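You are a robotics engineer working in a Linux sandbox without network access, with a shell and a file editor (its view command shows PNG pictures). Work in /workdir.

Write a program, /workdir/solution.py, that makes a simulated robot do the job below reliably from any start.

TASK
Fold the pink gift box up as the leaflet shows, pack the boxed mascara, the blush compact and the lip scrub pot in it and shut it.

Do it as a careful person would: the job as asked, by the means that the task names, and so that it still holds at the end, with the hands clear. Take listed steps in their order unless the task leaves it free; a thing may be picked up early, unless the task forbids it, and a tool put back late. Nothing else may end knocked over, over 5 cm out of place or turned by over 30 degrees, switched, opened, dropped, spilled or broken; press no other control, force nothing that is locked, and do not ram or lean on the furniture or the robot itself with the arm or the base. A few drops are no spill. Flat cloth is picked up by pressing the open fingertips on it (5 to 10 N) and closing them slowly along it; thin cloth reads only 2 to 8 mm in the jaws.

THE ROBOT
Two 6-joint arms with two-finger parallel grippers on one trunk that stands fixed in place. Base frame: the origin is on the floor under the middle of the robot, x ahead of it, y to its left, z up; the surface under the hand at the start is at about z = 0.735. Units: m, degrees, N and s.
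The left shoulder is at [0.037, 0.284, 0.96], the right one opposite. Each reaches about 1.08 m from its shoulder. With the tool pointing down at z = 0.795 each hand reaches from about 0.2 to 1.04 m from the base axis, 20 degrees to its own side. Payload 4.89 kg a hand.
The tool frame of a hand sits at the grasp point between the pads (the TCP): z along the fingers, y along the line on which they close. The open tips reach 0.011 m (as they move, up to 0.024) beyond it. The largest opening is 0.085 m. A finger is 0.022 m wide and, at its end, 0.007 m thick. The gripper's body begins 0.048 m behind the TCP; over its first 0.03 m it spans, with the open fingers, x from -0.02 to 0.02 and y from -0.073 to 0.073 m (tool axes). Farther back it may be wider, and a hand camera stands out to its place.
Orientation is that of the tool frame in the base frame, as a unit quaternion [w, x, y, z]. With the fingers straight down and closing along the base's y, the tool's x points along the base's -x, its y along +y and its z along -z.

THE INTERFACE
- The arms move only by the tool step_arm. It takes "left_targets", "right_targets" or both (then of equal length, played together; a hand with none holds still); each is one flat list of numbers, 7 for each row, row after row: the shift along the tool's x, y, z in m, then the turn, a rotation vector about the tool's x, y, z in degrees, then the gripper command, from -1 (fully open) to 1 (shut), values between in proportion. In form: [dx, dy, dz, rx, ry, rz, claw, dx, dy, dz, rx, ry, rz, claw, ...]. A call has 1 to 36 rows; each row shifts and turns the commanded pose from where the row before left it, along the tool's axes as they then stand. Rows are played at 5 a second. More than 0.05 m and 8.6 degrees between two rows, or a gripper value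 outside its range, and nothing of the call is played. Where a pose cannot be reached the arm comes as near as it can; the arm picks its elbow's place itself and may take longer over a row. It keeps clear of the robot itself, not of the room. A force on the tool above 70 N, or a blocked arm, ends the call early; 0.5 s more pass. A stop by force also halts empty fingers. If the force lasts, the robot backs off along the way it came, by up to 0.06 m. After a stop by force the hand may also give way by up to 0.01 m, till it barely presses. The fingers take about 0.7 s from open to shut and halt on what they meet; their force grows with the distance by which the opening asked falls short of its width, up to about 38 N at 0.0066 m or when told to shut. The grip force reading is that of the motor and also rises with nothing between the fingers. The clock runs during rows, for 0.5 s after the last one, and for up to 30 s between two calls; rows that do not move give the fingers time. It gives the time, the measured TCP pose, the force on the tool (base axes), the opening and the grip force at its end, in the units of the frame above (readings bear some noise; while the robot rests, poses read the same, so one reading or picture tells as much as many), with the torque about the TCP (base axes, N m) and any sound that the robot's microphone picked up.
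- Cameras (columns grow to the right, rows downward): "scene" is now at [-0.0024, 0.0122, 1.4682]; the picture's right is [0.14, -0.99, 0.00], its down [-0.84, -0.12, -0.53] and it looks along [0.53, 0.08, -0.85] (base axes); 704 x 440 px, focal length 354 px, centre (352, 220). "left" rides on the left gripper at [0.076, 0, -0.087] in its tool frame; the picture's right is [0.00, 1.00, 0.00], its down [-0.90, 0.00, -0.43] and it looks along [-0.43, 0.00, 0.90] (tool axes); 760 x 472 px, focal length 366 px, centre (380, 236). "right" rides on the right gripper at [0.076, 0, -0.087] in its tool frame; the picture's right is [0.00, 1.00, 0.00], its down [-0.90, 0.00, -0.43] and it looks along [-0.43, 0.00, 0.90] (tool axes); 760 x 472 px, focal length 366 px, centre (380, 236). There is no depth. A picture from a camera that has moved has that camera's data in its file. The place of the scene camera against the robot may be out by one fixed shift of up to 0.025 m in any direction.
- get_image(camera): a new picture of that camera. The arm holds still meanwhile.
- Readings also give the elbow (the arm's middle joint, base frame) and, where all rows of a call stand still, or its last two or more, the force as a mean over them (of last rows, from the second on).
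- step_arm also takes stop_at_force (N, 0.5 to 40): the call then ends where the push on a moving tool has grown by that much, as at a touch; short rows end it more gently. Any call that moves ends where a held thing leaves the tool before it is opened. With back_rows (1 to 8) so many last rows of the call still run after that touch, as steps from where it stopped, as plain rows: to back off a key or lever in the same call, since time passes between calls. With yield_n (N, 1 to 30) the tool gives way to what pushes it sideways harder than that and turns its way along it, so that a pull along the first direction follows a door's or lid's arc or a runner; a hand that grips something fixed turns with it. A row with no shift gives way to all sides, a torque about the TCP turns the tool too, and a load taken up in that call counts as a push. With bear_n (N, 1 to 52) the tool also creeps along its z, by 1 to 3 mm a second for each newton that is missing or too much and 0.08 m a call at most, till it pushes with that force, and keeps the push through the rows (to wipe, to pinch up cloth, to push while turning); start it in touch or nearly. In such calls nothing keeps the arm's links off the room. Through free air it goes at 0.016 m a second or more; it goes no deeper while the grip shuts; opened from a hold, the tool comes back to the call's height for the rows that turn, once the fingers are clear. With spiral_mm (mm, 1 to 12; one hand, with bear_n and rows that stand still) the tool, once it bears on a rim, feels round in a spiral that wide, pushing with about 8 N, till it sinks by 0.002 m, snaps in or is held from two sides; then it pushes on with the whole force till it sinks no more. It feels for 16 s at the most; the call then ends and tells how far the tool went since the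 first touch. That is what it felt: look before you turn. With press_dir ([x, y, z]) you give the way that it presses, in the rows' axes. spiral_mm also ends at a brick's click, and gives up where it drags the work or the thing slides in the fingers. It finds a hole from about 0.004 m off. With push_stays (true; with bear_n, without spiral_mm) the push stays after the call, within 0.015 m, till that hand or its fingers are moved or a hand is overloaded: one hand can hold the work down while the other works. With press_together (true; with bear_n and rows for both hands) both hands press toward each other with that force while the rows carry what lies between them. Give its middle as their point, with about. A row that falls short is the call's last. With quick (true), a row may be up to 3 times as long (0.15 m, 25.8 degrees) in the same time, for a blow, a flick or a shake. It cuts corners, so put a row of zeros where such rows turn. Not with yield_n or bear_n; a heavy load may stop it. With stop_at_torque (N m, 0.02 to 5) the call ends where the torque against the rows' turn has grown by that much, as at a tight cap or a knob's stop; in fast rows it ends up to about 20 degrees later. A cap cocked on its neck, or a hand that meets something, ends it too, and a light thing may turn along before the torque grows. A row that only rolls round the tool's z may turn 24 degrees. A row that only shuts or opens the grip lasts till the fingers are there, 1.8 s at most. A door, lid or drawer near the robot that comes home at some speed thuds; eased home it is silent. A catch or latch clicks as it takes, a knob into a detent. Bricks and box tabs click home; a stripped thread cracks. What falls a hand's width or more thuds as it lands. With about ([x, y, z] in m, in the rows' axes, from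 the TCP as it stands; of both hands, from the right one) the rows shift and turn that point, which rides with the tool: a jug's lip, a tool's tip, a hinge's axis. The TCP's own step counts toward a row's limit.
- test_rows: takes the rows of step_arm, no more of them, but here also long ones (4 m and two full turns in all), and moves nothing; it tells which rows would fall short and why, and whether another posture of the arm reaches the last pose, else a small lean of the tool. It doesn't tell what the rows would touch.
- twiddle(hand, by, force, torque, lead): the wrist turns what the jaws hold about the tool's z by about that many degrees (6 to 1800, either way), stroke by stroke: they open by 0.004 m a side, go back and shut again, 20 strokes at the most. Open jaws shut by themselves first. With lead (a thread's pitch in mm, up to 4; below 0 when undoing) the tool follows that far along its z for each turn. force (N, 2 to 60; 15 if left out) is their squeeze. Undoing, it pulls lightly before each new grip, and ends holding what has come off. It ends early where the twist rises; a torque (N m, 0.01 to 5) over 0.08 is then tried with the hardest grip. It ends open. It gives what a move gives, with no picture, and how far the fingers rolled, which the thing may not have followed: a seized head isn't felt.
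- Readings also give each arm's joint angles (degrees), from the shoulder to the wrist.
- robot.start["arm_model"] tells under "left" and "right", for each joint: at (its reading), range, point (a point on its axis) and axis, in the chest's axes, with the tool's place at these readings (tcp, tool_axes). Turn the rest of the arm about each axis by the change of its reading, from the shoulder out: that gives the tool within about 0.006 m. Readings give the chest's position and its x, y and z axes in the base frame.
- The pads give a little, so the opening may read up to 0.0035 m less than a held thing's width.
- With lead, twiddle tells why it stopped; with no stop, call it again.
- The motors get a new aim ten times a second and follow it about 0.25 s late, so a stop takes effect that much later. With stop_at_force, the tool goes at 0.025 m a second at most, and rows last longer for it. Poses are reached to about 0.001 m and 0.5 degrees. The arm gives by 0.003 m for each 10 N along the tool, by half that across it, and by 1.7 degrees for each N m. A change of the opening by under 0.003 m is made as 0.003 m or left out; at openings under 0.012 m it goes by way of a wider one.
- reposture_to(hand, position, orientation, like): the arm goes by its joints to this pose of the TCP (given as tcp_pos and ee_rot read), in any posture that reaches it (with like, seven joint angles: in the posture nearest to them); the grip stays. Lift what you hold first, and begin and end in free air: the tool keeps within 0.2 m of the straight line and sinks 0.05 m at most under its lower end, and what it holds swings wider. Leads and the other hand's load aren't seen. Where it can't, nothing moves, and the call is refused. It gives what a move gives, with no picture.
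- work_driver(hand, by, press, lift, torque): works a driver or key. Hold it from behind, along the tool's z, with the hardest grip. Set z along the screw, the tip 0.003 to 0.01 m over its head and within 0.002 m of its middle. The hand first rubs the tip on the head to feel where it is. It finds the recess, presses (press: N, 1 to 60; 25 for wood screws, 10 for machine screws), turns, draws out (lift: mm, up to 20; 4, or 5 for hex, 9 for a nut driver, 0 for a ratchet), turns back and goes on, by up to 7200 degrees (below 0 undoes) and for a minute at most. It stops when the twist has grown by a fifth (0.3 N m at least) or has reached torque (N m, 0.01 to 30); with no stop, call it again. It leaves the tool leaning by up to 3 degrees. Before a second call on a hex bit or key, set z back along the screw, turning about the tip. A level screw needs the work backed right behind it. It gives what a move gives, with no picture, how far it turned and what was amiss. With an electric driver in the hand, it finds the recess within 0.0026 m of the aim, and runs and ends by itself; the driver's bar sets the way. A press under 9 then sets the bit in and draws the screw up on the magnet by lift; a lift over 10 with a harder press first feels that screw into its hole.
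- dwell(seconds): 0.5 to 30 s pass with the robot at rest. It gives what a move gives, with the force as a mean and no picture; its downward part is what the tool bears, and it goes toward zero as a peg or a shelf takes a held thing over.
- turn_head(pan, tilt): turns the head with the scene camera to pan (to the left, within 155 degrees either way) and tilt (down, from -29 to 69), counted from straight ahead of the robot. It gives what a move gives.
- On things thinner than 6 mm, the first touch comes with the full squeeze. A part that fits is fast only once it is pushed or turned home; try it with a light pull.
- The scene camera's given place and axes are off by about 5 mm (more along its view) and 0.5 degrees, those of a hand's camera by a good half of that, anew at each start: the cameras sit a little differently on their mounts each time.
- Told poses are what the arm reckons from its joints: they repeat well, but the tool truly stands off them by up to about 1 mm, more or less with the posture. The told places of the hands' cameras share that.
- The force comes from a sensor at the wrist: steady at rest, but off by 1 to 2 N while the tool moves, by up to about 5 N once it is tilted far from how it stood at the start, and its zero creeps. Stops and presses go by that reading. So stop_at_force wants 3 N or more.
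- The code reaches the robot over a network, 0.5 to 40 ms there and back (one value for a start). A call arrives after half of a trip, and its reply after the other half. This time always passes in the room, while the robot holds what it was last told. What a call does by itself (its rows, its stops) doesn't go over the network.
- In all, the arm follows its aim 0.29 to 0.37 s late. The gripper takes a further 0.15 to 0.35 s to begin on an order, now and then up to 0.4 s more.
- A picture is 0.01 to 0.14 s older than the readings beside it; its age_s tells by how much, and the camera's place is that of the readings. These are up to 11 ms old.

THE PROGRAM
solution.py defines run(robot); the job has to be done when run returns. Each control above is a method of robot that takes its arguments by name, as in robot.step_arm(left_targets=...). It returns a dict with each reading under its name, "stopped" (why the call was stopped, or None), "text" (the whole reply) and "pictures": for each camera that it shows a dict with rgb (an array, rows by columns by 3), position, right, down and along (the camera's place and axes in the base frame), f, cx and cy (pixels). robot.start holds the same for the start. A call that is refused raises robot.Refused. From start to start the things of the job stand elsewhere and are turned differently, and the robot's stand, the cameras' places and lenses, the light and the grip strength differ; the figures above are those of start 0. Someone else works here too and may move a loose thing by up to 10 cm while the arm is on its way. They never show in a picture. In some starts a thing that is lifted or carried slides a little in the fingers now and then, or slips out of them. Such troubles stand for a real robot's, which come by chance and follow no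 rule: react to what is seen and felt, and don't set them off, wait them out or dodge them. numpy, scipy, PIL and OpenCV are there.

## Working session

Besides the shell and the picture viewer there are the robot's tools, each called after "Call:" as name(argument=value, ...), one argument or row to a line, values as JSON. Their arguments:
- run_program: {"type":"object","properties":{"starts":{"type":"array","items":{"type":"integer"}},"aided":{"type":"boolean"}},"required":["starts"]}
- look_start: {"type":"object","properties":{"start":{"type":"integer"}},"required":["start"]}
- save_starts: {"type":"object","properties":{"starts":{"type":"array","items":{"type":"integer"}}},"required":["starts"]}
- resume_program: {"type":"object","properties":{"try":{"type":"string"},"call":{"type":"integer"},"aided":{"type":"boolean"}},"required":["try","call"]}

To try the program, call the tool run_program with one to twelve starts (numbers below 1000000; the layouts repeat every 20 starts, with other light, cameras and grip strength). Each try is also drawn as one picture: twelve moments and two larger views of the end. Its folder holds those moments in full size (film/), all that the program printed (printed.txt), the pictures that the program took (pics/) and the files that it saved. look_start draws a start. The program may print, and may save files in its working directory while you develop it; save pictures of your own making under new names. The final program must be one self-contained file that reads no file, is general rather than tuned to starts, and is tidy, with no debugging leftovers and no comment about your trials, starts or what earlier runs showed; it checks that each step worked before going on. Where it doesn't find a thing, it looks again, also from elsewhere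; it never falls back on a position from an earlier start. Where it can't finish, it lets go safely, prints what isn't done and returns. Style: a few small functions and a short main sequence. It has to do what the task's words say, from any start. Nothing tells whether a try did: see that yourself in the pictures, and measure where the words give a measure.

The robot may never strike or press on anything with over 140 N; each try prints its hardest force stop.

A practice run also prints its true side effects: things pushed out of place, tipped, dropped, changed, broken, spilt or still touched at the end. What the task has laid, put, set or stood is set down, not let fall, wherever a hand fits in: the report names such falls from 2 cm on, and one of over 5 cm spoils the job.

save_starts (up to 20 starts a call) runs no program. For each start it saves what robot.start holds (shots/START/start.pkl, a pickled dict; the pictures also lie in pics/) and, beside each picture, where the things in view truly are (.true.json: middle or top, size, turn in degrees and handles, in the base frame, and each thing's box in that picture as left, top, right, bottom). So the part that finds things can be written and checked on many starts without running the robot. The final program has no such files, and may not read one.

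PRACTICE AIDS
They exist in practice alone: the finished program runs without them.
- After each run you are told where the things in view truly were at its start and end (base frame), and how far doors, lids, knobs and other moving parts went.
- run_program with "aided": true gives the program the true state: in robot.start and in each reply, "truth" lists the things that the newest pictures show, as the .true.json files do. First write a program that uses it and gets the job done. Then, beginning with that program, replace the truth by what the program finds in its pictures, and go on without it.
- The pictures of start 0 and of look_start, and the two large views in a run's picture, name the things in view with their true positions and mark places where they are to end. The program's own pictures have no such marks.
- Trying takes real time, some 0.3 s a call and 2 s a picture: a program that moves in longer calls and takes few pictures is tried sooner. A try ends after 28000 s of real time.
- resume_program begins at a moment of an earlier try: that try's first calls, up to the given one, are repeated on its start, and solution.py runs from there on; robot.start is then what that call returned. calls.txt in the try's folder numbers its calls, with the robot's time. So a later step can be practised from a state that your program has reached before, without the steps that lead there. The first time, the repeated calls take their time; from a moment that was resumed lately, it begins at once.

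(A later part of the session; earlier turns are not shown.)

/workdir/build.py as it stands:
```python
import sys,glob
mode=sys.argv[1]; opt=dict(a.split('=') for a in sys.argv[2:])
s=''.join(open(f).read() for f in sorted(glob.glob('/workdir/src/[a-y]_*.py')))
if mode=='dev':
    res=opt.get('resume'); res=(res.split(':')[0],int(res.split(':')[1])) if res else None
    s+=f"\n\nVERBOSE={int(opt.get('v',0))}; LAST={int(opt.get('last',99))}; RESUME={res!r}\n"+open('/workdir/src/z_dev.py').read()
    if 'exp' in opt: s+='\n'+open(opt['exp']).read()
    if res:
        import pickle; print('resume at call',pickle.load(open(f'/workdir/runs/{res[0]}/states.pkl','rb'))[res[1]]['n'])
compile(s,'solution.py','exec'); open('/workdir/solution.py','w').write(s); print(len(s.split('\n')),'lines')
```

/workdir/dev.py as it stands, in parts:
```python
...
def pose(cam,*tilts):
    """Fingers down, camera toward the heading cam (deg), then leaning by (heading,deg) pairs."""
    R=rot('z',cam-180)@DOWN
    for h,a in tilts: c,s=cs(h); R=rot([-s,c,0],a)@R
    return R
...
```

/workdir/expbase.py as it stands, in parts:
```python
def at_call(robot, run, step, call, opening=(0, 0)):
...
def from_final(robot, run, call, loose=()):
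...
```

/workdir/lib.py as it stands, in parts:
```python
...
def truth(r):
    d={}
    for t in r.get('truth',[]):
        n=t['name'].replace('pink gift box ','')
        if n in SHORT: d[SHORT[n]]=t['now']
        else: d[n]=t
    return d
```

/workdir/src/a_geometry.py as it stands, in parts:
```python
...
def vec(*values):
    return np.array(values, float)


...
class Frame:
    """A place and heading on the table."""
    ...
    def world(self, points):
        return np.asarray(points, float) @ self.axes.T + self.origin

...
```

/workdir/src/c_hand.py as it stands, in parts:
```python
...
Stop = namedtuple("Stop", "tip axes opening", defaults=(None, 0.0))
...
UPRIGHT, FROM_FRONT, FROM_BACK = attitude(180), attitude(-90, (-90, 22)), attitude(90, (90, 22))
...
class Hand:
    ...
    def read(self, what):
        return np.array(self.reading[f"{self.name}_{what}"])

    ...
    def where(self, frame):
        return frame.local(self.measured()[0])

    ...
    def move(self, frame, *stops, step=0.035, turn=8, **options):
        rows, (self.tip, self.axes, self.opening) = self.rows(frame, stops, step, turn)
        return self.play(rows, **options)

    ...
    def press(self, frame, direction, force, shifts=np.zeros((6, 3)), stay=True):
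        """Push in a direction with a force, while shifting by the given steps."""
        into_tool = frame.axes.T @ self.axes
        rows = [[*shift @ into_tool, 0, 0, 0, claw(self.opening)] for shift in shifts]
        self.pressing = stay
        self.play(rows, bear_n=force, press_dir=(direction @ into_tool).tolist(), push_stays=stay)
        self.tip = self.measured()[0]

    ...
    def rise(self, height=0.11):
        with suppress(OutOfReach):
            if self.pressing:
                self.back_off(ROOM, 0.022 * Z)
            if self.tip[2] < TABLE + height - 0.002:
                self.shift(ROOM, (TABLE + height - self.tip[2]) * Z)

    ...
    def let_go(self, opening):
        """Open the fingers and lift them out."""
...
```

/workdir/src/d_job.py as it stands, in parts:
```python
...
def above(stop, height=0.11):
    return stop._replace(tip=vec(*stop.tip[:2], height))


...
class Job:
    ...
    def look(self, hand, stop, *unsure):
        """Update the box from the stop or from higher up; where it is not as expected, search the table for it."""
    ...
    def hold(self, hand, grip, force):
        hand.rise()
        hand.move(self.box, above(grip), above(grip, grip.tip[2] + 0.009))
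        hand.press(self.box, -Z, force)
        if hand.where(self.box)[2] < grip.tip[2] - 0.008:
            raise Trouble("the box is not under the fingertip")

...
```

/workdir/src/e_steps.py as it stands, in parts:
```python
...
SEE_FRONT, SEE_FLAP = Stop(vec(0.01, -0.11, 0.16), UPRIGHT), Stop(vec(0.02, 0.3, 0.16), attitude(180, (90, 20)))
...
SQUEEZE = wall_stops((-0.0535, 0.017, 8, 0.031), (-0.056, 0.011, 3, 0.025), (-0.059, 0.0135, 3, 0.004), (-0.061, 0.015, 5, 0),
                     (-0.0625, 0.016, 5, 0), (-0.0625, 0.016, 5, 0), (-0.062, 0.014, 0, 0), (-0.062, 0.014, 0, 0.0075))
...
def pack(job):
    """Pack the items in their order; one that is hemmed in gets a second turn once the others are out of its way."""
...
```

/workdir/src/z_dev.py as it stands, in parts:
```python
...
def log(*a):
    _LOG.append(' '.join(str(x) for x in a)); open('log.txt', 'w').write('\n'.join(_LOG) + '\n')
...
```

```bash
cd /workdir; for d in runs/074_*; do echo "$d: $(grep -o 'look [rl] [a-z][a-z ,]*(' $d/log.txt | sed 's/look . //; s/ (//' | sort | uniq -c | awk '{c=$1; $1=""; printf "%s:%s", $0, c}' | sed 's/left /l/g; s/right /r/g; s/front /f/g; s/back /b/g') low=$(grep -c 'low agree' $d/log.txt)"; grep "item\|!" $d/log.txt | cut -c1-140; done
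cat > exp.py <<'E'
exec(open('/workdir/expbase.py').read())
_grasps = grasps
def grasps(job, item, place):
    for frame, grip in _grasps(job, item, place):
        log('grasp', item.name, frame.pose.round(3), grip.tip.round(4)); yield frame, grip
def run(robot):
    run, call = ('068_start128', 540) if robot.start['clock'] > 950 else ('068_start139', 501)
    job = from_final(robot, run, call, ('flap', 'back wall', 'lid', 'left wing', 'right wing'))
    job.box.angles.update({"front wall": 90, "wall top": 90, "inner wall": 90, "left front ear": 90, "right front ear": 90})
    try: pack(job)
    except Exception: log(traceback.format_exc()[-600:])
E
python build.py dev v=1 exp=exp.py
```

```text
runs/074_start122:  bwall:1 bwall,lid:1 flap:2 fwall:2 inner wall:1 lbear:1 lfear:1 lside:2 lwing:2 rbear:1 rfear:1 rside:2 rwing:2 low=0
   #272 ! stopped in row 2 (right hand): the held thing left the tool; the commanded pose is now the measured one
runs/074_start128:  bwall:1 bwall,lid:1 flap:2 fwall:2 inner wall:1 lbear:1 lfear:1 lside:2 lwing:2 rbear:1 rfear:1 rside:2 rwing:2 low=0
runs/074_start129:  bwall:1 bwall,lid:1 flap:2 fwall:2 inner wall:1 lbear:1 lfear:1 lside:3 lwing:2 rbear:1 rfear:1 rside:2 rwing:2 low=0
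   #510 ! stopped in row 5 (right hand): the held thing left the tool; the commanded pose is now the measured one
   #513 ! stopped in row 3 (right hand): the held thing left the tool; the commanded pose is now the measured one
runs/074_start139:  bwall:1 bwall,lid:1 flap:2 fwall:2 inner wall:1 lbear:1 lfear:1 lside:2 lwing:2 rbear:1 rfear:1 rside:2 rwing:2 low=0
   #276 ! stopped in row 3 (right hand): the held thing left the tool; the commanded pose is now the measured one
runs/074_start141:  bwall:1 bwall,lid:1 flap:2 fwall:2 inner wall:1 lbear:1 lfear:1 lside:2 lwing:2 rbear:1 rfear:1 rside:2 rwing:2 low=0
   #265 ! stopped in row 3 (right hand): the held thing left the tool; the commanded pose is now the measured one
runs/074_start144:  bwall:1 bwall,lid:1 flap:2 fwall:2 inner wall:1 lbear:1 lfear:1 lside:2 lwing:2 rbear:1 rfear:1 rside:2 rwing:2 low=0
runs/074_start146:  bwall:1 bwall,lid:1 flap:2 fwall:2 inner wall:1 lbear:1 lfear:1 lside:2 lwing:2 rbear:1 rfear:1 rside:2 rwing:2 low=0
runs/074_start151:  bwall:1 bwall,lid:1 flap:2 fwall:2 inner wall:1 lbear:1 lfear:1 lside:2 lwing:2 rbear:1 rfear:1 rside:2 rwing:2 low=0
   #255 ! stopped in row 3 (right hand): the held thing left the tool; the commanded pose is now the measured one
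runs/074_start152:  bwall:1 bwall,lid:1 flap:2 fwall:2 inner wall:1 lbear:1 lfear:1 lside:2 lwing:2 rbear:1 rfear:1 rside:2 rwing:2 low=0
   #275 ! stopped in row 3 (right hand): the held thing left the tool; the commanded pose is now the measured one
runs/074_start153:  bwall:1 bwall,lid:1 flap:2 fwall:2 inner wall:1 lbear:1 lfear:1 lside:3 lwing:2 rbear:1 rfear:1 rside:2 rwing:2 low=0
runs/074_start154:  bwall:1 bwall,lid:1 flap:2 fwall:13 inner wall:1 lbear:1 lfear:1 lside:2 lwing:2 rbear:1 rfear:1 rside:2 rwing:2 low=0
runs/074_start155:  bwall:1 bwall,lid:1 flap:2 fwall:2 inner wall:1 lbear:1 lfear:1 lside:2 lwing:2 rbear:1 rfear:1 rside:2 rwing:2 low=0
   #266 ! stopped in row 2 (right hand): the held thing left the tool; the commanded pose is now the measured one
   #268 ! stopped in row 3 (right hand): the held thing left the tool; the commanded pose is now the measured one
1408 lines
```

Call:
resume_program(
  try="068_start128",
  call=540,
  aided=true,
)

```text
start 128: the program ran to its end; ended at 1068 s after 57 calls; force stops 0; side effects: none; picture: runs/075_start128/film.png
truly, at the start (base frame, m): pink gift box middle [0.478, 0.229, 0.736], turned -29.0 degrees; boxed mascara middle [0.546, -0.075, 0.749], turned 17.0 degrees; pink gift box inside top [0.478, 0.23, 0.738], turned -29.0 degrees; blush compact middle [0.549, -0.152, 0.748], turned 0.0 degrees; lip scrub pot middle [0.59, -0.219, 0.749], turned 21.0 degrees; gift box leaflet middle [0.8, 0.155, 0.868], turned -90.0 degrees; pink gift box right lid wing middle [0.65, 0.34, 0.736], turned to 0.0 degrees (shut 90.0, open 0.0); pink gift box right back ear middle [0.616, 0.256, 0.736], turned to 0.0 degrees (shut 90.0, open 0.0); spares tray middle [0.561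, -0.151, 0.743], turned 12.0 degrees; pink gift box lid middle [0.563, 0.384, 0.736], turned to -0.0 degrees (shut 90.0, open 0.0); pink gift box right side middle [0.573, 0.177, 0.736], turned to -0.0 degrees (shut 90.0, open 0.0); pink gift box lid flap middle [0.602, 0.456, 0.736], turned to 0.0 degrees (shut 90.0, open 0.0); pink gift box back wall middle [0.521, 0.309, 0.736], turned to -0.0 degrees (shut 90.0, open 0.0); pink gift box left lid wing middle [0.478, 0.434, 0.736], turned to 0.0 degrees (shut 90.0, open 0.0); pink gift box right front ear middle [0.528, 0.096, 0.736], turned to -0.0 degrees (shut 90.0, open 0.0); pink gift box left back ear middle [0.426, 0.36, 0.736], turned to 0.0 degrees (shut 90.0, open 0.0)
truly, at the end (base frame, m): pink gift box middle [0.481, 0.225, 0.736], turned -3.0 degrees; boxed mascara middle [0.484, 0.262, 0.748], turned -3.0 degrees; pink gift box inside top [0.481, 0.227, 0.738], turned -3.0 degrees; blush compact middle [0.456, 0.209, 0.748], turned 73.0 degrees; lip scrub pot middle [0.516, 0.211, 0.749], turned 3.0 degrees; pink gift box wall top middle [0.478, 0.161, 0.785], turned to 93.9 degrees (shut 90.0, open 0.0); pink gift box lid flap middle [0.491, 0.409, 0.869], turned to 78.0 degrees (shut 90.0, open 0.0); pink gift box right side middle [0.565, 0.221, 0.761], turned to 90.5 degrees (shut 90.0, open 0.0); pink gift box right lid wing middle [0.565, 0.359, 0.826], turned to 98.1 degrees (shut 90.0, open 0.0); pink gift box right back ear middle [0.541, 0.285, 0.761], turned to 89.8 degrees (shut 90.0, open 0.0); pink gift box inner wall middle [0.478, 0.165, 0.761], turned to 85.2 degrees (shut 90.0, open 0.0); pink gift box front wall middle [0.478, 0.158, 0.761], turned to 89.4 degrees (shut 90.0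, open 0.0); pink gift box lid middle [0.489, 0.373, 0.811], turned to 0.1 degrees (shut 90.0, open 0.0); pink gift box back wall middle [0.486, 0.31, 0.753], turned to 42.1 degrees (shut 90.0, open 0.0); pink gift box left back ear middle [0.428, 0.291, 0.761], turned to 89.8 degrees (shut 90.0, open 0.0); pink gift box left lid wing middle [0.412, 0.367, 0.826], turned to 98.6 degrees (shut 90.0, open 0.0)
truly, parts that move: pink gift box right lid wing turns from 90 (shut) to 0 (open) degrees: 0 at the start, 0 to 165 on the way, 98.1 at the end; pink gift box right back ear turns from 90 (shut) to 0 (open) degrees: 0 at the start, -77 to 153.6 on the way, 89.8 at the end; pink gift box lid turns from 90 (shut) to 0 (open) degrees: -0 at the start, -0.8 to 8.1 on the way, 0.1 at the end; pink gift box right side turns from 90 (shut) to 0 (open) degrees: -0 at the start, -0 to 160.4 on the way, 90.5 at the end; pink gift box lid flap turns from 90 (shut) to 0 (open) degrees: 0 at the start, -1.5 to 132.2 on the way, 78 at the end; pink gift box back wall turns from 90 (shut) to 0 (open) degrees: -0 at the start, -0 to 90.5 on the way, 42.1 at the end; pink gift box left lid wing turns from 90 (shut) to 0 (open) degrees: 0 at the start, 0 to 165.8 on the way, 98.6 at the end; pink gift box right front ear turns from 90 (shut) to 0 (open) degrees: -0 at the start, -77 to 153.7 on the way, 89.6 at the end
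```

```bash
cd /workdir; cut -c1-150 runs/075_start128/log.txt | grep -v "wait" | head -70
```

```text
state [ 0.481  0.225 -2.897] {'base': 0, 'front wall': 89, 'wall top': 94, 'inner wall': 85, 'back wall': 42, 'lid': 0, 'flap': 78, 'left side': 0, 'l
      #541 r move [ 20.1  39.8 219.8] F[ 0.3 -1.1  0. ] w0.0 g26.4 RS=90 RBE=90 LBE=90 FW=89 WT=94 IW=85 BW=42 FL=78 RW=98 LW=99
 #543 962s look r  (0.482,0.223,-2.8) a=0.84/336 err(1.2,-1.4,0.1) BW=39/42 FL=76/78 LW=98/99 LID=3/0 RW=97/98
      #544 r move [ 116.3 -368.4  199.2] F[ 0.3 -0.2  0.1] w0.0 g25.8 RFE=90
      #547 r move [ -14.  -374.2  260.1] F[ 0.8 -0.6  0. ] w0.0 g26.6 LS=90
      #550 r move [-31.2  -2.7 261. ] F[ 0.6 -0.3 -0.3] w0.0 g26.1 LFE=90
      #553 r move [ 19.7  40.3 219.8] F[ 0.6 -0.3  0.3] w0.0 g26.1 
 #555 988s look r  (0.482,0.223,-2.8) a=0.83/336 err(0.9,-1.6,0.1) BW=39/42 FL=76/78 LW=99/99 LID=4/0 RW=97/98
      #556 r move [ 136.5 -271.9  200.4] F[ 0.4 -0.3 -0.1] w0.0 g26.6 
grasp blush compact [   0.586   -0.06  -165.   ] [0.     0.     0.0175]
      #561 r move [ 118.2 -276.9   39.7] F[ 0.8 -0.6 -0.1] w0.068 g0.2 
      #562 r move [ 118.  -277.2   17. ] F[ 0.2 -0.3  0.1] w0.068 g0.0 
      #563 r move [ 117.7 -277.2   16.8] F[ 0.4 -0.1 -0.8] w0.0524 g2.4 
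      #564 r move [ 117.7 -277.2   16.7] F[-0.1 -0.3 -0.2] w0.0524 g18.0 
      #565 r move [ 117.4 -277.    85.1] F[ 0.3 -0.5 -0.9] w0.0524 g17.5 
      #566 r move [-26.3 -14.2  84.4] F[ 0.2 -0.3 -0.5] w0.0524 g17.6 
      #567 r move [-26.  -14.2  31.3] F[0.2 0.1 0. ] w0.0524 g17.4 
      #568 r move [-25.8 -13.6  15. ] F[ 0.6 -0.8 -0.2] w0.0524 g18.0 
      #569 r move [-25.8 -14.   15.1] F[0.6 0.  0.3] w0.0612 g0.1 
      #570 r move [-26.3 -13.8  59.5] F[ 0.3 -0.2 -0.5] w0.0612 g0.1 
      #571 r move [-25.9 -14.1 110.5] F[ 0.7 -0.4  0. ] w0.0612 g0.1 
      #572 r move [-26.3 -14.1 150.5] F[ 0.3  0.3 -0.2] w0.0612 g0.0 
      #573 r move [ -4.9 -12.5 200.3] F[ 0.6 -0.4 -0.3] w0.0 g24.5 
      #576 r move [ 20.3  39.6 220.5] F[ 0.  -0.7 -0.2] w0.0 g24.8 
 #578 1031s look r  (0.482,0.223,-2.9) a=0.85/329 err(0.9,-1.4,0.0) BW=39/42 FL=76/78 LW=99/99 LID=4/0 RW=96/98
      #579 r move [ 148.9 -434.2  201.1] F[ 0.4 -0.1 -0.3] w0.0 g25.0 
grasp lip scrub pot [   0.592   -0.218 -165.   ] [0.    0.    0.011]
      #584 r move [ 132.6 -435.2   40. ] F[ 0.1 -0.6  0. ] w0.0556 g0.0 
      #585 r move [ 132.6 -435.2   11.3] F[ 0.2 -0.4 -0.5] w0.0556 g0.0 
      #586 r move [ 132.6 -435.2   11.4] F[ 0.5 -0.6 -0.5] w0.0408 g20.5 
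      #587 r move [ 132.6 -435.3   85.6] F[ 1.3 -0.  -0.9] w0.0408 g20.2 
      #588 r move [ 37.1 -10.3  85.4] F[ 0.1 -0.4 -0.7] w0.0408 g21.0 
      #589 r move [ 37.1 -10.4  32.5] F[ 0.6 -0.9  0. ] w0.0408 g20.5 
      #590 r move [ 37.7 -10.    9.5] F[0.5 0.  0.5] w0.0408 g19.9 
      #591 r move [ 37.7 -10.2   9.8] F[ 0.8 -0.2  0.5] w0.0484 g0.0 
      #592 r move [ 37.6 -10.4  55. ] F[ 0.7 -0.5 -0.7] w0.0484 g0.0 
      #593 r move [ 37.6 -10.3 109.6] F[-0.2  0.1 -0.2] w0.0484 g0.0 
      #594 r move [ 38.2 -10.3 149.1] F[ 0.8 -0.2 -0.3] w0.0484 g0.0 
      #595 r move [ 58.2  -8.7 199.7] F[ 0.4 -0.1  0. ] w0.0 g27.2 
```

```bash
cd /workdir; sed -n '/^== 4/,/^== 5/p' runs/074_start154/log.txt | cut -c1-200 | sed 's/L[BF]E=[^ ]* //g; s/RBE=[^ ]* //'; cat runs/074_start154/printed.txt; for d in runs/074_*; do grep -m1 "look r inner wall" $d/log.txt | grep -o "err([^)]*)\|IW=[^ ]*\|WT=[^ ]*\|FW=[^ ]*" | tr '\n' ' '; grep -m1 "look r front wall" $d/log.txt | grep -o "err([^)]*)\|IW=[^ ]*\|WT=[^ ]*\|FW=[^ ]*\|[LR]FE=[^ ]*" | tr '\n' ' '; grep -m1 "heard" $d/log.txt | cut -c1-30; done
```

```text
== 4 the front wall #194 367s real 559s
 #201 378s look r  (0.461,0.193,0.2) a=0.93/423 err(0.5,1.1,0.2) LS=88/88 RFE=91/92 RS=86/86
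 #207 384s look r  (0.462,0.193,0.2) a=0.95/422 err(-0.2,1.1,0.2) LS=88/88 RFE=91/92 RS=86/86
 #215 395s look r  (0.463,0.194,0.1) a=0.95/413 err(-0.1,1.4,0.1) LS=88/88 RFE=91/92 RS=90/90
 #230 416s look r inner wall (0.463,0.194,0.1) a=0.94/417 err(0.3,0.7,0.1) IW=11 LS=88/88 RFE=91/92 RS=90/90 WT=8
 #233 419s look r  (0.463,0.194,0.0) a=0.93/415 err(0.3,0.9,0.0) IW=10 LS=88/88 RFE=91/92 RS=90/90 WT=6
 #263 470s look r front wall (0.463,0.193,-0.1) a=0.69/325 err(0.2,0.3,0.1) FW=52/52 IW=101/54 LS=90/90 RFE=91/89 RS=90/90 WT=78/56
 #266 473s look r  (0.464,0.193,-0.1) a=0.96/236 err(0.5,0.3,0.1) FW=53/52 IW=60/54 LS=90/90 RFE=91/89 RS=90/90 WT=51/56
 #289 511s look r front wall (0.464,0.194,-0.1) a=0.92/262 err(0.6,0.9,0.1) FW=90/90 IW=101/108 LS=90/90 RFE=91/90 RS=91/90 WT=77/70
 #297 523s look r front wall (0.464,0.194,-0.1) a=0.91/261 err(0.5,1.0,0.1) FW=90/90 IW=101/108 LS=91/90 RFE=91/90 RS=90/90 WT=77/70
 #300 526s look r  (0.464,0.194,-0.0) a=0.93/300 err(0.6,1.0,0.1) FW=89/90 IW=101/108 LS=90/90 RFE=91/90 RS=90/90 WT=77/70
 #317 550s look r front wall (0.464,0.194,-0.0) a=0.92/261 err(0.5,0.7,0.3) FW=90/90 IW=101/108 LS=91/90 RFE=91/90 RS=90/90 WT=78/70
 #325 562s look r front wall (0.464,0.194,-0.0) a=0.92/307 err(0.7,0.8,0.3) FW=89/90 IW=101/108 LS=90/90 RFE=91/90 RS=91/90 WT=77/70
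 #328 564s look r  (0.464,0.194,0.0) a=0.90/272 err(0.7,0.5,0.3) FW=89/90 IW=101/107 LS=90/90 RFE=91/90 RS=91/90 WT=76/70
 #345 589s look r front wall (0.464,0.195,0.2) a=0.92/269 err(0.3,0.8,0.2) FW=89/90 IW=101/108 LS=90/90 RFE=91/90 RS=90/90 WT=77/70
 #353 602s look r front wall (0.464,0.195,0.2) a=0.91/308 err(0.4,0.8,0.2) FW=90/90 IW=101/108 LS=90/90 RFE=91/90 RS=90/90 WT=78/70
 #356 605s look r  (0.464,0.194,0.2) a=0.93/268 err(0.3,0.8,0.1) FW=89/90 IW=101/108 LS=90/90 RFE=91/90 RS=91/90 WT=77/70
 #373 629s look r front wall (0.464,0.194,0.2) a=0.93/303 err(-0.1,1.0,0.2) FW=90/90 IW=101/109 LS=90/90 RFE=91/90 RS=91/90 WT=77/70
 #381 641s look r front wall (0.464,0.194,0.2) a=0.93/298 err(0.1,1.0,0.2) FW=90/90 IW=101/108 LS=90/90 RFE=91/90 RS=91/90 WT=77/70
 #384 645s look r  (0.464,0.194,0.1) a=0.93/306 err(0.1,0.8,0.1) FW=90/90 IW=101/108 LS=90/90 RFE=91/90 RS=90/90 WT=77/70
 #401 668s look r front wall (0.465,0.194,0.3) a=0.94/304 err(0.6,0.7,0.1) FW=89/90 IW=101/109 LS=90/90 RFE=91/90 RS=91/90 WT=77/70
 #409 680s look r front wall (0.464,0.194,0.2) a=0.92/307 err(0.4,0.7,-0.0) FW=90/90 IW=101/108 LS=90/90 RFE=91/90 RS=91/90 WT=77/70
 #412 683s look r  (0.465,0.194,0.2) a=0.91/309 err(0.5,0.7,0.0) FW=89/90 IW=101/108 LS=90/90 RFE=91/90 RS=91/90 WT=76/70
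   #422 > heard: click, click
 #428 705s look r front wall (0.465,0.195,0.4) a=0.92/301 err(0.7,1.1,0.1) FW=89/90 IW=101/99 LS=90/90 RFE=91/90 RS=91/90 WT=77/80
 #436 717s look r front wall (0.464,0.195,0.4) a=0.92/277 err(0.5,1.0,0.1) FW=89/89 IW=101/87 LS=90/90 RFE=91/90 RS=90/90 WT=78/92
== 5 the back wall #436 717s real 1229s
err(-1.7,-1.6,-0.1) IW=7 WT=10 err(-1.6,-1.7,-0.1) FW=90/90 IW=101/99 LFE=90/90 RFE=88/90 WT=78/80    #281 > heard: click, click
err(1.2,0.6,-0.1) IW=5 WT=10 err(1.7,0.2,-0.1) FW=89/90 IW=101/99 LFE=88/90 RFE=90/90 WT=78/80    #256 > heard: click, click
err(-2.1,0.6,-0.1) IW=12 WT=6 err(-1.6,0.5,0.1) FW=90/90 IW=101/99 LFE=90/90 RFE=88/90 WT=77/80    #521 > heard: click, click
err(-1.8,-1.0,0.2) IW=7 WT=11 err(-2.2,-1.0,-0.0) FW=91/90 IW=101/99 LFE=88/90 RFE=88/90 WT=78/80    #284 > heard: click, click
err(-1.6,0.9,0.1) IW=11 WT=7 err(-1.1,1.1,0.3) FW=89/90 IW=101/98 LFE=91/90 RFE=89/90 WT=77/81    #273 > heard: click, click
err(-0.9,2.7,0.2) IW=8 WT=9 err(-1.5,2.5,0.2) FW=90/90 IW=101/99 LFE=90/90 RFE=89/90 WT=77/80    #304 > heard: click, click
err(0.7,1.8,-0.1) IW=10 WT=9 err(1.3,1.3,0.2) FW=90/90 IW=101/101 LFE=89/90 RFE=90/90 WT=77/78    #258 > heard: click, click
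err(2.0,0.7,-0.2) IW=11 WT=8 err(2.3,0.5,-0.2) FW=89/90 IW=101/98 LFE=88/90 RFE=89/90 WT=77/81    #263 > heard: click, click
err(0.5,-0.7,0.1) IW=9 WT=9 err(1.2,-0.4,0.1) FW=90/90 IW=101/99 LFE=87/90 RFE=90/90 WT=78/80    #283 > heard: click, click
err(-2.0,-0.1,0.1) IW=12 WT=7 err(-1.5,-0.3,0.2) FW=89/90 IW=101/99 LFE=90/90 RFE=88/90 WT=77/80    #303 > heard: click, click
err(0.3,0.7,0.1) IW=11 WT=8 err(0.2,0.3,0.1) FW=52/52 IW=101/54 LFE=91/89 RFE=91/89 WT=78/56    #422 > heard: click, click
err(-1.5,0.4,0.1) IW=10 WT=10 err(-1.9,0.5,0.3) FW=90/90 IW=101/99 LFE=90/90 RFE=89/90 WT=77/80    #276 > heard: click, click
```

Call:
resume_program(
  try="068_start139",
  call=501,
  aided=true,
)

```text
start 139: the program ran to its end; ended at 1003 s after 66 calls; force stops 0; side effects: none; picture: runs/076_start139/film.png
truly, at the start (base frame, m): pink gift box middle [0.432, 0.113, 0.736], turned 10.0 degrees; boxed mascara middle [0.445, -0.16, 0.749], turned 102.0 degrees; pink gift box inside top [0.431, 0.114, 0.738], turned 10.0 degrees; blush compact middle [0.522, -0.163, 0.748], turned 85.0 degrees; lip scrub pot middle [0.593, -0.129, 0.749], turned 106.0 degrees; gift box leaflet middle [0.724, 0.186, 0.868], turned -92.0 degrees; spares tray middle [0.523, -0.151, 0.743], turned 97.0 degrees; pink gift box right back ear middle [0.522, 0.221, 0.736], turned to 0.0 degrees (shut 90.0, open 0.0); pink gift box right lid wing middle [0.496, 0.308, 0.736], turned to 0.0 degrees (shut 90.0, open 0.0); pink gift box right side middle [0.539, 0.132, 0.736], turned to -0.0 degrees (shut 90.0, open 0.0); pink gift box inner wall middle [0.458, -0.032, 0.736], turned to 0.0 degrees (shut 90.0, open 0.0); pink gift box right front ear middle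 [0.555, 0.041, 0.736], turned to -0.0 degrees (shut 90.0, open 0.0); pink gift box back wall middle [0.415, 0.202, 0.736], turned to -0.0 degrees (shut 90.0, open 0.0); pink gift box wall top middle [0.453, -0.005, 0.736], turned to -0.0 degrees (shut 90.0, open 0.0); pink gift box lid middle [0.4, 0.287, 0.736], turned to -0.0 degrees (shut 90.0, open 0.0); pink gift box front wall middle [0.448, 0.023, 0.736], turned to -0.0 degrees (shut 90.0, open 0.0)
truly, at the end (base frame, m): pink gift box middle [0.425, 0.166, 0.736], turned 1.0 degrees; boxed mascara middle [0.428, 0.202, 0.748], turned 2.0 degrees; pink gift box inside top [0.425, 0.168, 0.738], turned 1.0 degrees; blush compact middle [0.4, 0.149, 0.748], turned 160.0 degrees; lip scrub pot middle [0.465, 0.155, 0.749], turned 92.0 degrees; pink gift box lid flap middle [0.422, 0.347, 0.872], turned to 77.7 degrees (shut 90.0, open 0.0); pink gift box wall top middle [0.427, 0.103, 0.785], turned to 92.3 degrees (shut 90.0, open 0.0); pink gift box right lid wing middle [0.5, 0.304, 0.828], turned to 97.2 degrees (shut 90.0, open 0.0); pink gift box right side middle [0.509, 0.168, 0.761], turned to 91.5 degrees (shut 90.0, open 0.0); pink gift box right front ear middle [0.481, 0.104, 0.76], turned to 89.6 degrees (shut 90.0, open 0.0); pink gift box inner wall middle [0.426, 0.107, 0.761], turned to 86.9 degrees (shut 90.0, open 0.0); pink gift box front wall middle [0.427, 0.1, 0.761], turned to 89.4 degrees (shut 90.0, open 0.0); pink gift box right back ear middle [0.48, 0.232, 0.76], turned to 88.0 degrees (shut 90.0, open 0.0); pink gift box lid middle [0.422, 0.313, 0.813], turned to 0.4 degrees (shut 90.0, open 0.0); pink gift box back wall middle [0.424, 0.251, 0.753], turned to 43.2 degrees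 (shut 90.0, open 0.0); pink gift box left lid wing middle [0.346, 0.301, 0.828], turned to 99.4 degrees (shut 90.0, open 0.0)
truly, parts that move: pink gift box right back ear turns from 90 (shut) to 0 (open) degrees: 0 at the start, -77.2 to 153.1 on the way, 88 at the end; pink gift box right lid wing turns from 90 (shut) to 0 (open) degrees: 0 at the start, 0 to 163.5 on the way, 97.2 at the end; pink gift box right side turns from 90 (shut) to 0 (open) degrees: -0 at the start, -0 to 160.4 on the way, 91.5 at the end; pink gift box inner wall turns from 90 (shut) to 0 (open) degrees: 0 at the start, 0 to 110.4 on the way, 86.9 at the end; pink gift box right front ear turns from 90 (shut) to 0 (open) degrees: -0 at the start, -77.2 to 150.9 on the way, 89.6 at the end; pink gift box back wall turns from 90 (shut) to 0 (open) degrees: -0 at the start, -0 to 90.5 on the way, 43.2 at the end; pink gift box wall top turns from 90 (shut) to 0 (open) degrees: -0 at the start, -0 to 97.6 on the way, 92.3 at the end; pink gift box lid turns from 90 (shut) to 0 (open) degrees: -0 at the start, -1.4 to 8.1 on the way, 0.4 at the end
```

```bash
cd /workdir; cut -c1-150 runs/076_start139/log.txt | grep -v "wait" | head -22; grep grasp runs/076_start139/log.txt
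```

```text
state [0.425 0.166 0.929] {'base': 0, 'front wall': 89, 'wall top': 92, 'inner wall': 87, 'back wall': 44, 'lid': 0, 'flap': 78, 'left side': 0, 'left
      #502 r move [ 20.1  39.8 220.5] F[ 0.1 -0.5  0.1] w0.0 g34.5 RS=92 RBE=90 LBE=91 FW=89 WT=92 IW=87 BW=44 FL=78 RW=97 LW=99
 #504 887s look r  (0.424,0.163,0.8) a=0.88/365 err(-1.4,-2.7,-0.2) BW=41/44 FL=77/78 LW=99/99 LID=3/0 RW=95/97
      #505 r move [ 116.3 -314.   198.4] F[ 0.7 -0.7  0.1] w0.0 g34.3 RFE=90
grasp boxed mascara [  0.47   -0.178 -78.   ] [-0.04   0.     0.011]
      #510 r move [  33.5 -302.5   39.8] F[ 0.5 -0.3  1.5] w0.0344 g0.1 LFE=90
      #511 r move [  34.3 -302.3   11. ] F[ 0.3 -0.4  0.9] w0.0344 g0.1 
      #512 r move [  34.3 -302.3   10.7] F[ 0.8 -1.   1. ] w0.02 g21.1 
      #513 r move [  34.  -302.4   85.1] F[ 0.   0.  -0.2] w0.02 g21.2 
      #514 r move [40.9 38.  84.8] F[ 0.5 -0.6  0.4] w0.02 g21.0 
      #515 r move [41.1 37.9 32. ] F[-0.1  0.1  0.3] w0.02 g20.6 LS=90
      #516 r move [41.3 37.9 12.4] F[ 1.  -0.9  1.1] w0.02 g20.9 
      #517 r move [41.3 37.8 12.6] F[ 1.1 -0.4  1.1] w0.0272 g0.0 RBE=88
      #518 r move [41.3 37.8 57.4] F[-0.  -0.7  0.3] w0.0272 g0.1 
      #519 r move [ 41.1  37.7 109.6] F[ 0.3 -0.5  0.6] w0.0272 g0.1 
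      #520 r move [ 41.2  37.7 149.8] F[ 0.4 -0.2  0.9] w0.0272 g0.0 
      #521 r move [ 19.6  38.1 199.6] F[ 0.5 -0.6  0.5] w0.0 g34.0 
      #524 r move [ 19.5  39.9 220.2] F[ 0.1 -0.6 -0.2] w0.0 g33.9 
 #526 929s look r  (0.424,0.164,1.2) a=0.88/366 err(-1.2,-2.9,0.1) BW=40/43 FL=77/78 LW=99/99 LID=4/0 RW=95/97
      #527 r move [ 112.1 -332.4  199.8] F[ 0.4 -0.2  0.3] w0.0 g33.3 
grasp blush compact [   0.522   -0.166 -165.   ] [0.    0.    0.011]
      #532 r move [  92.  -332.9   40.2] F[ 0.6 -0.6  0.7] w0.0687 g0.2 
grasp boxed mascara [  0.47   -0.178 -78.   ] [-0.04   0.     0.011]
grasp blush compact [   0.522   -0.166 -165.   ] [0.    0.    0.011]
grasp lip scrub pot [   0.592   -0.13  -165.   ] [0.    0.    0.011]
```

```bash
cd /workdir; cat > exp.py <<'E'
exec(open('/workdir/expbase.py').read())
def T(job): t=_lib.truth({'truth': job.robot.truth}); return ' '.join(f"{k}={t.get(k)}" for k in ('FW','WT','IW'))
def run(robot):
    job = at_call(robot, '074_start154', 4, 297); box, hand = job.box, job.right
    job.look(hand, SEE_FRONT)
    job.hold(hand, Stop(vec(0, -0.061, 0.053), UPRIGHT), 5)
    for f in (25, 38, 50):
        hand.press(box, -Z, f, np.zeros((10, 3))); log(f, T(job))
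    hand.rise(); log(T(job))
    if 'click' not in hand.heard:
        hand.move(box, above(SQUEEZE[0]), SQUEEZE[0], step=0.02)
        for stop in SQUEEZE[1:]:
            with suppress(Slipped): hand.move(box, stop, step=0.004, turn=2)
            log(T(job))
        for force in (15, 25, 35, 45):
            with suppress(Slipped): hand.press(box, -Z, force, stay=False)
            log(force, T(job))
E
python build.py dev v=1 exp=exp.py
```

```text
1414 lines
```

Call:
resume_program(
  try="074_start154",
  call=297,
  aided=true,
)

```text
start 154: the program ran to its end; ended at 559 s after 22 calls; force stops 0; side effects: gift is still touched; gift front is still touched; gift inner is still touched; picture: runs/077_start154/film.png
truly, at the start (base frame, m): pink gift box middle [0.458, 0.189, 0.736], turned -13.0 degrees; boxed mascara middle [0.463, -0.273, 0.749], turned -160.0 degrees; pink gift box inside top [0.459, 0.191, 0.738], turned -13.0 degrees; blush compact middle [0.455, -0.196, 0.748], turned -177.0 degrees; lip scrub pot middle [0.411, -0.131, 0.749], turned -156.0 degrees; gift box leaflet middle [0.781, 0.144, 0.868], turned -78.0 degrees; pink gift box right back ear middle [0.584, 0.253, 0.736], turned to 0.0 degrees (shut 90.0, open 0.0); pink gift box right lid wing middle [0.594, 0.343, 0.736], turned to 0.0 degrees (shut 90.0, open 0.0); pink gift box right side middle [0.564, 0.165, 0.736], turned to -0.0 degrees (shut 90.0, open 0.0); spares tray middle [0.443, -0.197, 0.743], turned -165.0 degrees; pink gift box lid middle [0.498, 0.362, 0.736], turned to -0.0 degrees (shut 90.0, open 0.0); pink gift box back wall middle [0.479, 0.278, 0.736], turned to -0.0 degrees (shut 90.0, open 0.0); pink gift box right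 front ear middle [0.543, 0.075, 0.736], turned to -0.0 degrees (shut 90.0, open 0.0); pink gift box lid flap middle [0.517, 0.441, 0.736], turned to 0.0 degrees (shut 90.0, open 0.0); pink gift box inner wall middle [0.425, 0.047, 0.736], turned to 0.0 degrees (shut 90.0, open 0.0); pink gift box front wall middle [0.438, 0.1, 0.736], turned to -0.0 degrees (shut 90.0, open 0.0)
truly, at the end (base frame, m): pink gift box middle [0.464, 0.194, 0.736], turned 0.0 degrees; pink gift box inside top [0.464, 0.196, 0.738], turned 0.0 degrees; blush compact middle [0.455, -0.196, 0.748], turned -177.0 degrees; lip scrub pot middle [0.411, -0.131, 0.749], turned -156.0 degrees; pink gift box inner wall middle [0.464, 0.134, 0.762], turned to 99.9 degrees (shut 90.0, open 0.0); pink gift box front wall middle [0.464, 0.127, 0.761], turned to 90.0 degrees (shut 90.0, open 0.0); pink gift box wall top middle [0.464, 0.131, 0.786], turned to 80.3 degrees (shut 90.0, open 0.0); pink gift box back wall middle [0.464, 0.285, 0.736], turned to 0.0 degrees (shut 90.0, open 0.0); pink gift box left front ear middle [0.409, 0.13, 0.761], turned to 89.6 degrees (shut 90.0, open 0.0); pink gift box right back ear middle [0.52, 0.257, 0.761], turned to 90.3 degrees (shut 90.0, open 0.0); pink gift box left back ear middle [0.407, 0.257, 0.761], turned to 90.1 degrees (shut 90.0, open 0.0); pink gift box right side middle [0.548, 0.194, 0.761], turned to 90.3 degrees (shut 90.0, open 0.0); pink gift box left side middle [0.38, 0.194, 0.761], turned to 90.1 degrees (shut 90.0, open 0.0); pink gift box lid middle [0.464, 0.371, 0.736], turned to -0.0 degrees (shut 90.0, open 0.0); pink gift box right lid wing middle [0.561, 0.374, 0.737], turned to 0.1 degrees (shut 90.0, open 0.0); pink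 gift box left lid wing middle [0.366, 0.374, 0.737], turned to 0.0 degrees (shut 90.0, open 0.0)
truly, parts that move: pink gift box right back ear turns from 90 (shut) to 0 (open) degrees: 0 at the start, -77.1 to 153.7 on the way, 90.3 at the end; pink gift box right lid wing turns from 90 (shut) to 0 (open) degrees: 0 at the start, 0 to 0.1 on the way, 0.1 at the end; pink gift box right side turns from 90 (shut) to 0 (open) degrees: -0 at the start, -0 to 160.4 on the way, 90.3 at the end; pink gift box lid turns from 90 (shut) to 0 (open) degrees: -0 at the start, -0.1 to -0 on the way, -0 at the end; pink gift box back wall turns from 90 (shut) to 0 (open) degrees: -0 at the start, -0 to 0.8 on the way, 0 at the end; pink gift box right front ear turns from 90 (shut) to 0 (open) degrees: -0 at the start, -77.1 to 155.4 on the way, 89.6 at the end; pink gift box lid flap turns from 90 (shut) to 0 (open) degrees: 0 at the start, 0 to 0.1 on the way, 0.1 at the end; pink gift box inner wall turns from 90 (shut) to 0 (open) degrees: 0 at the start, 0 to 109.3 on the way, 99.9 at the end
```

```bash
cd /workdir; cut -c1-130 runs/077_start154/log.txt | grep -v "wait" | head -60
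```

```text
      #298 r move [  10.4 -110.2  160.2] F[-0.8 -0.   0.4] w0.0 g16.2 RS=90 LS=90 RFE=90 LFE=90 RBE=90 LBE=90 FW=90 WT=70 IW=108
 #300 525s look r  (0.464,0.194,-0.0) a=0.90/263 err(0.5,1.0,0.2) FW=90/90 IW=101/108 LBE=91/90 LFE=89/90 LS=90/90 RBE=91/90 RFE=9
      #301 r move [ -0.7 -61.2  61.9] F[ 0.1 -0.4  0.9] w0.0 g16.2 
      #302 r press [ -0.6 -60.8  57.1] F[ 0.1 -0.4  1.3] w0.0 g15.5 
      #303 r press [ -0.7 -60.4  53.4] F[-4.5 -4.9 24.5] w0.0 g16.7 
25 FW=89.9 WT=69.8 IW=107.7
      #304 r press [ -0.5 -60.1  53.1] F[-7.  -7.6 37.7] w0.0 g16.3 
38 FW=90.5 WT=69.0 IW=108.4
      #305 r press [ -0.4 -59.9  52.9] F[-10.   -8.2  50.3] w0.0 g16.5 
50 FW=90.5 WT=69.1 IW=108.3
      #306 r move [ -0.5 -60.7  53.9] F[ 0.3 -1.1  3.5] w0.0 g15.8 
      #307 r move [ -0.4 -61.5 109. ] F[-0.3 -0.3  0.6] w0.0 g16.4 
FW=89.7 WT=69.9 IW=107.5
      #308 r move [ -0.5 -53.8  16.9] F[-0.2 -2.1  4.1] w0.0318 g1.7 FW=86 IW=78
   #309 ! stopped in row 3 (right hand): the held thing left the tool; the commanded pose is now the measured one
      #309 r move [ -0.6 -56.9  11.2] F[ 1.2 -0.8  0.8] w0.0248 g2.3 WT=74 IW=85
FW=88.0 WT=74.3 IW=84.7
      #310 r move [ -0.8 -61.6  11.6] F[-0.4 -9.1 -0.2] w0.0144 g13.3 FW=89 WT=72 IW=102
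FW=89.3 WT=71.7 IW=101.5
      #311 r move [ -0.7 -62.4  12.6] F[-1.  -2.5 -4.1] w0.0118 g19.7 WT=70 IW=107
FW=89.6 WT=70.0 IW=106.6
      #312 r move [ -0.6 -62.5  12.6] F[-3.   0.9 -5.8] w0.0118 g19.9 
FW=89.6 WT=69.9 IW=106.9
      #313 r move [ -0.4 -62.6  12.6] F[-2.7  1.2 -6.3] w0.0118 g19.3 
FW=89.6 WT=69.9 IW=106.9
      #314 r move [ -0.1 -63.9  12.2] F[-3.  -5.3 -2.7] w0.0092 g19.8 IW=109
FW=89.9 WT=70.9 IW=109.3
      #315 r move [ -0.1 -63.8  12.3] F[-1.6 -6.3  1.2] w0.0092 g5.3 WT=75 IW=106
FW=89.8 WT=74.7 IW=105.6
   #316 > heard: click, click
      #316 r press [  0.7 -64.    5. ] F[-1.2 -8.   9.6] w0.0092 g5.9 WT=80 IW=100
15 FW=89.9 WT=80.1 IW=100.3
      #317 r press [  0.8 -63.3   2.3] F[ -4.7 -11.4  25.2] w0.0096 g6.4 
25 FW=89.8 WT=80.3 IW=100.1
      #318 r press [  1.  -62.7   2.3] F[ -7.3 -12.2  36.1] w0.0111 g10.2 
35 FW=89.7 WT=80.3 IW=100.0
      #319 r press [  1.  -61.9   1.5] F[ -9.2 -14.7  44.9] w0.0129 g18.3 
45 FW=90.0 WT=80.3 IW=99.9
```

```bash
cd /workdir; cat > exp.py <<'E'
exec(open('/workdir/expbase.py').read())
def T(job): t=_lib.truth({'truth': job.robot.truth}); h=job.right; return f"{t.get('FW')}/{t.get('WT')}/{t.get('IW')} {(h.where(job.box)*1000)[1:].round(0)}{h.force(job.box)[1:].round(0)}g{h.read('grasp_force')}"
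def squeeze(job, shift, opening):
    box, hand = job.box, job.right; rec=[]
    job.look(hand, SEE_FRONT); frame = Frame(*box.world(shift * Y)[:2], box.pose[2])
    hand.move(frame, above(SQUEEZE[0]), SQUEEZE[0], step=0.02)
    for k, stop in enumerate(SQUEEZE[1:-1] + [SQUEEZE[-1]._replace(opening=opening)]):
        for _ in range(3):
            with suppress(Slipped): hand.move(frame, stop, step=0.004, turn=2); break
        if k >= 5: rec.append(T(job))
    for force in (15, 25, 35, 45):
        if "click" not in hand.heard and hand.where(frame)[2] > 0.007:
            with suppress(Slipped): hand.press(frame, -Z, force, stay=False)
            rec.append(f'{force}: ' + T(job))
    hand.let_go(0.035); log('TRIAL', shift, opening, hand.heard, ' | '.join(rec), T(job)); return 'click' in hand.heard
def run(robot):
    job = at_call(robot, '074_start154', 4, 297)
    for shift, opening in TRIALS:
        if squeeze(job, shift, opening): break
TRIALS = ((0.003, 0.0075), (0.0015, 0.0075), (-0.003, 0.0075), (-0.0015, 0.0075))
E
python build.py dev v=0 exp=exp.py
```

```text
1417 lines
```

Call:
resume_program(
  try="074_start154",
  call=297,
  aided=true,
)

```text
start 154: the program ran to its end; ended at 650 s after 60 calls; force stops 0; side effects: gift is still touched; picture: runs/078_start154/film.png
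truly, at the start (base frame, m): pink gift box middle [0.458, 0.189, 0.736], turned -13.0 degrees; boxed mascara middle [0.463, -0.273, 0.749], turned -160.0 degrees; pink gift box inside top [0.459, 0.191, 0.738], turned -13.0 degrees; blush compact middle [0.455, -0.196, 0.748], turned -177.0 degrees; lip scrub pot middle [0.411, -0.131, 0.749], turned -156.0 degrees; gift box leaflet middle [0.781, 0.144, 0.868], turned -78.0 degrees; pink gift box right back ear middle [0.584, 0.253, 0.736], turned to 0.0 degrees (shut 90.0, open 0.0); pink gift box right lid wing middle [0.594, 0.343, 0.736], turned to 0.0 degrees (shut 90.0, open 0.0); pink gift box right side middle [0.564, 0.165, 0.736], turned to -0.0 degrees (shut 90.0, open 0.0); spares tray middle [0.443, -0.197, 0.743], turned -165.0 degrees; pink gift box lid middle [0.498, 0.362, 0.736], turned to -0.0 degrees (shut 90.0, open 0.0); pink gift box back wall middle [0.479, 0.278, 0.736], turned to -0.0 degrees (shut 90.0, open 0.0); pink gift box right front ear middle [0.543, 0.075, 0.736], turned to -0.0 degrees (shut 90.0, open 0.0); pink gift box lid flap middle [0.517, 0.441, 0.736], turned to 0.0 degrees (shut 90.0, open 0.0); pink gift box inner wall middle [0.425, 0.047, 0.736], turned to 0.0 degrees (shut 90.0, open 0.0); pink gift box front wall middle [0.438, 0.1, 0.736], turned to -0.0 degrees (shut 90.0, open 0.0)
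truly, at the end (base frame, m): pink gift box middle [0.463, 0.194, 0.736], turned 0.0 degrees; boxed mascara middle [0.463, -0.273, 0.749], turned -160.0 degrees; pink gift box inside top [0.463, 0.195, 0.738], turned 0.0 degrees; blush compact middle [0.455, -0.196, 0.748], turned -177.0 degrees; lip scrub pot middle [0.411, -0.131, 0.749], turned -156.0 degrees; pink gift box back wall middle [0.464, 0.285, 0.737], turned to 0.0 degrees (shut 90.0, open 0.0); pink gift box right back ear middle [0.52, 0.257, 0.761], turned to 90.3 degrees (shut 90.0, open 0.0); pink gift box left back ear middle [0.407, 0.257, 0.761], turned to 90.0 degrees (shut 90.0, open 0.0); pink gift box inner wall middle [0.463, 0.114, 0.783], turned to 64.7 degrees (shut 90.0, open 0.0); pink gift box wall top middle [0.463, 0.091, 0.772], turned to 55.8 degrees (shut 90.0, open 0.0); pink gift box right side middle [0.547, 0.194, 0.761], turned to 90.2 degrees (shut 90.0, open 0.0); pink gift box left side middle [0.38, 0.194, 0.761], turned to 90.7 degrees (shut 90.0, open 0.0); pink gift box front wall middle [0.463, 0.109, 0.753], turned to 41.2 degrees (shut 90.0, open 0.0); pink gift box lid middle [0.464, 0.371, 0.737], turned to -0.0 degrees (shut 90.0, open 0.0); pink gift box left front ear middle [0.409, 0.13, 0.761], turned to 89.0 degrees (shut 90.0, open 0.0); pink gift box right lid wing middle [0.562, 0.374, 0.737], turned to 0.1 degrees (shut 90.0, open 0.0)
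truly, parts that move: pink gift box right back ear turns from 90 (shut) to 0 (open) degrees: 0 at the start, 0 to 90.3 on the way, 90.3 at the end; pink gift box right lid wing turns from 90 (shut) to 0 (open) degrees: 0 at the start, 0 to 0.1 on the way, 0.1 at the end; pink gift box right side turns from 90 (shut) to 0 (open) degrees: -0 at the start, -0 to 91.4 on the way, 90.2 at the end; pink gift box lid turns from 90 (shut) to 0 (open) degrees: -0 at the start, -0 to -0 on the way, -0 at the end; pink gift box back wall turns from 90 (shut) to 0 (open) degrees: -0 at the start, -0 to -0 on the way, 0 at the end; pink gift box right front ear turns from 90 (shut) to 0 (open) degrees: -0 at the start, -0 to -0 on the way, -0 at the end; pink gift box lid flap turns from 90 (shut) to 0 (open) degrees: 0 at the start, 0 to 0 on the way, 0 at the end; pink gift box inner wall turns from 90 (shut) to 0 (open) degrees: 0 at the start, 0 to 109 on the way, 64.7 at the end
```

```bash
cd /workdir; grep TRIAL runs/078_start154/log.txt
```

```text
TRIAL 0.003 0.0075  90.5/68.6/108.8 [-61.  15.][-9.  6.]g5.6 | 90.5/68.6/108.6 [-61.  15.][-10.   6.]g5.3 | 15: 90.5/68.6/108.5 [-60.   3.][-6.  5.]g3.1 52.3/55.4/64.2 [-59. 110.][-1.  0.]g0.0
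TRIAL 0.0015 0.0075  57.1/64.0/55.6 [-61.  15.][-2.  6.]g1.6 | 57.6/63.7/55.8 [-60.  15.][-2.  5.]g1.7 | 15: 52.0/63.6/57.1 [-60.   5.][-0.  6.]g2.0 41.5/55.8/64.7 [-60. 110.][-1.  0.]g0.1
TRIAL -0.003 0.0075  46.7/64.0/58.4 [-66.  14.][-1.  6.]g1.7 | 46.7/64.0/58.4 [-66.  14.][-2.  6.]g1.4 | 15: 40.5/64.0/60.4 [-66.   4.][0. 5.]g1.1 41.2/55.8/64.7 [-66. 109.][-0.  1.]g0.1
TRIAL -0.0015 0.0075  47.1/63.5/58.8 [-64.  15.][-3.  5.]g1.7 | 47.3/63.5/58.8 [-63.  15.][-2.  5.]g1.8 | 15: 40.9/63.5/60.8 [-63.   4.][0. 5.]g1.5 41.2/55.8/64.7 [-63. 110.][-0. -0.]g0.0
```

```bash
cd /workdir; sed -i 's/^TRIALS = .*/TRIALS = ((0.003, 0.004),)/' exp.py; python build.py dev v=0 exp=exp.py
```

```text
1417 lines
```

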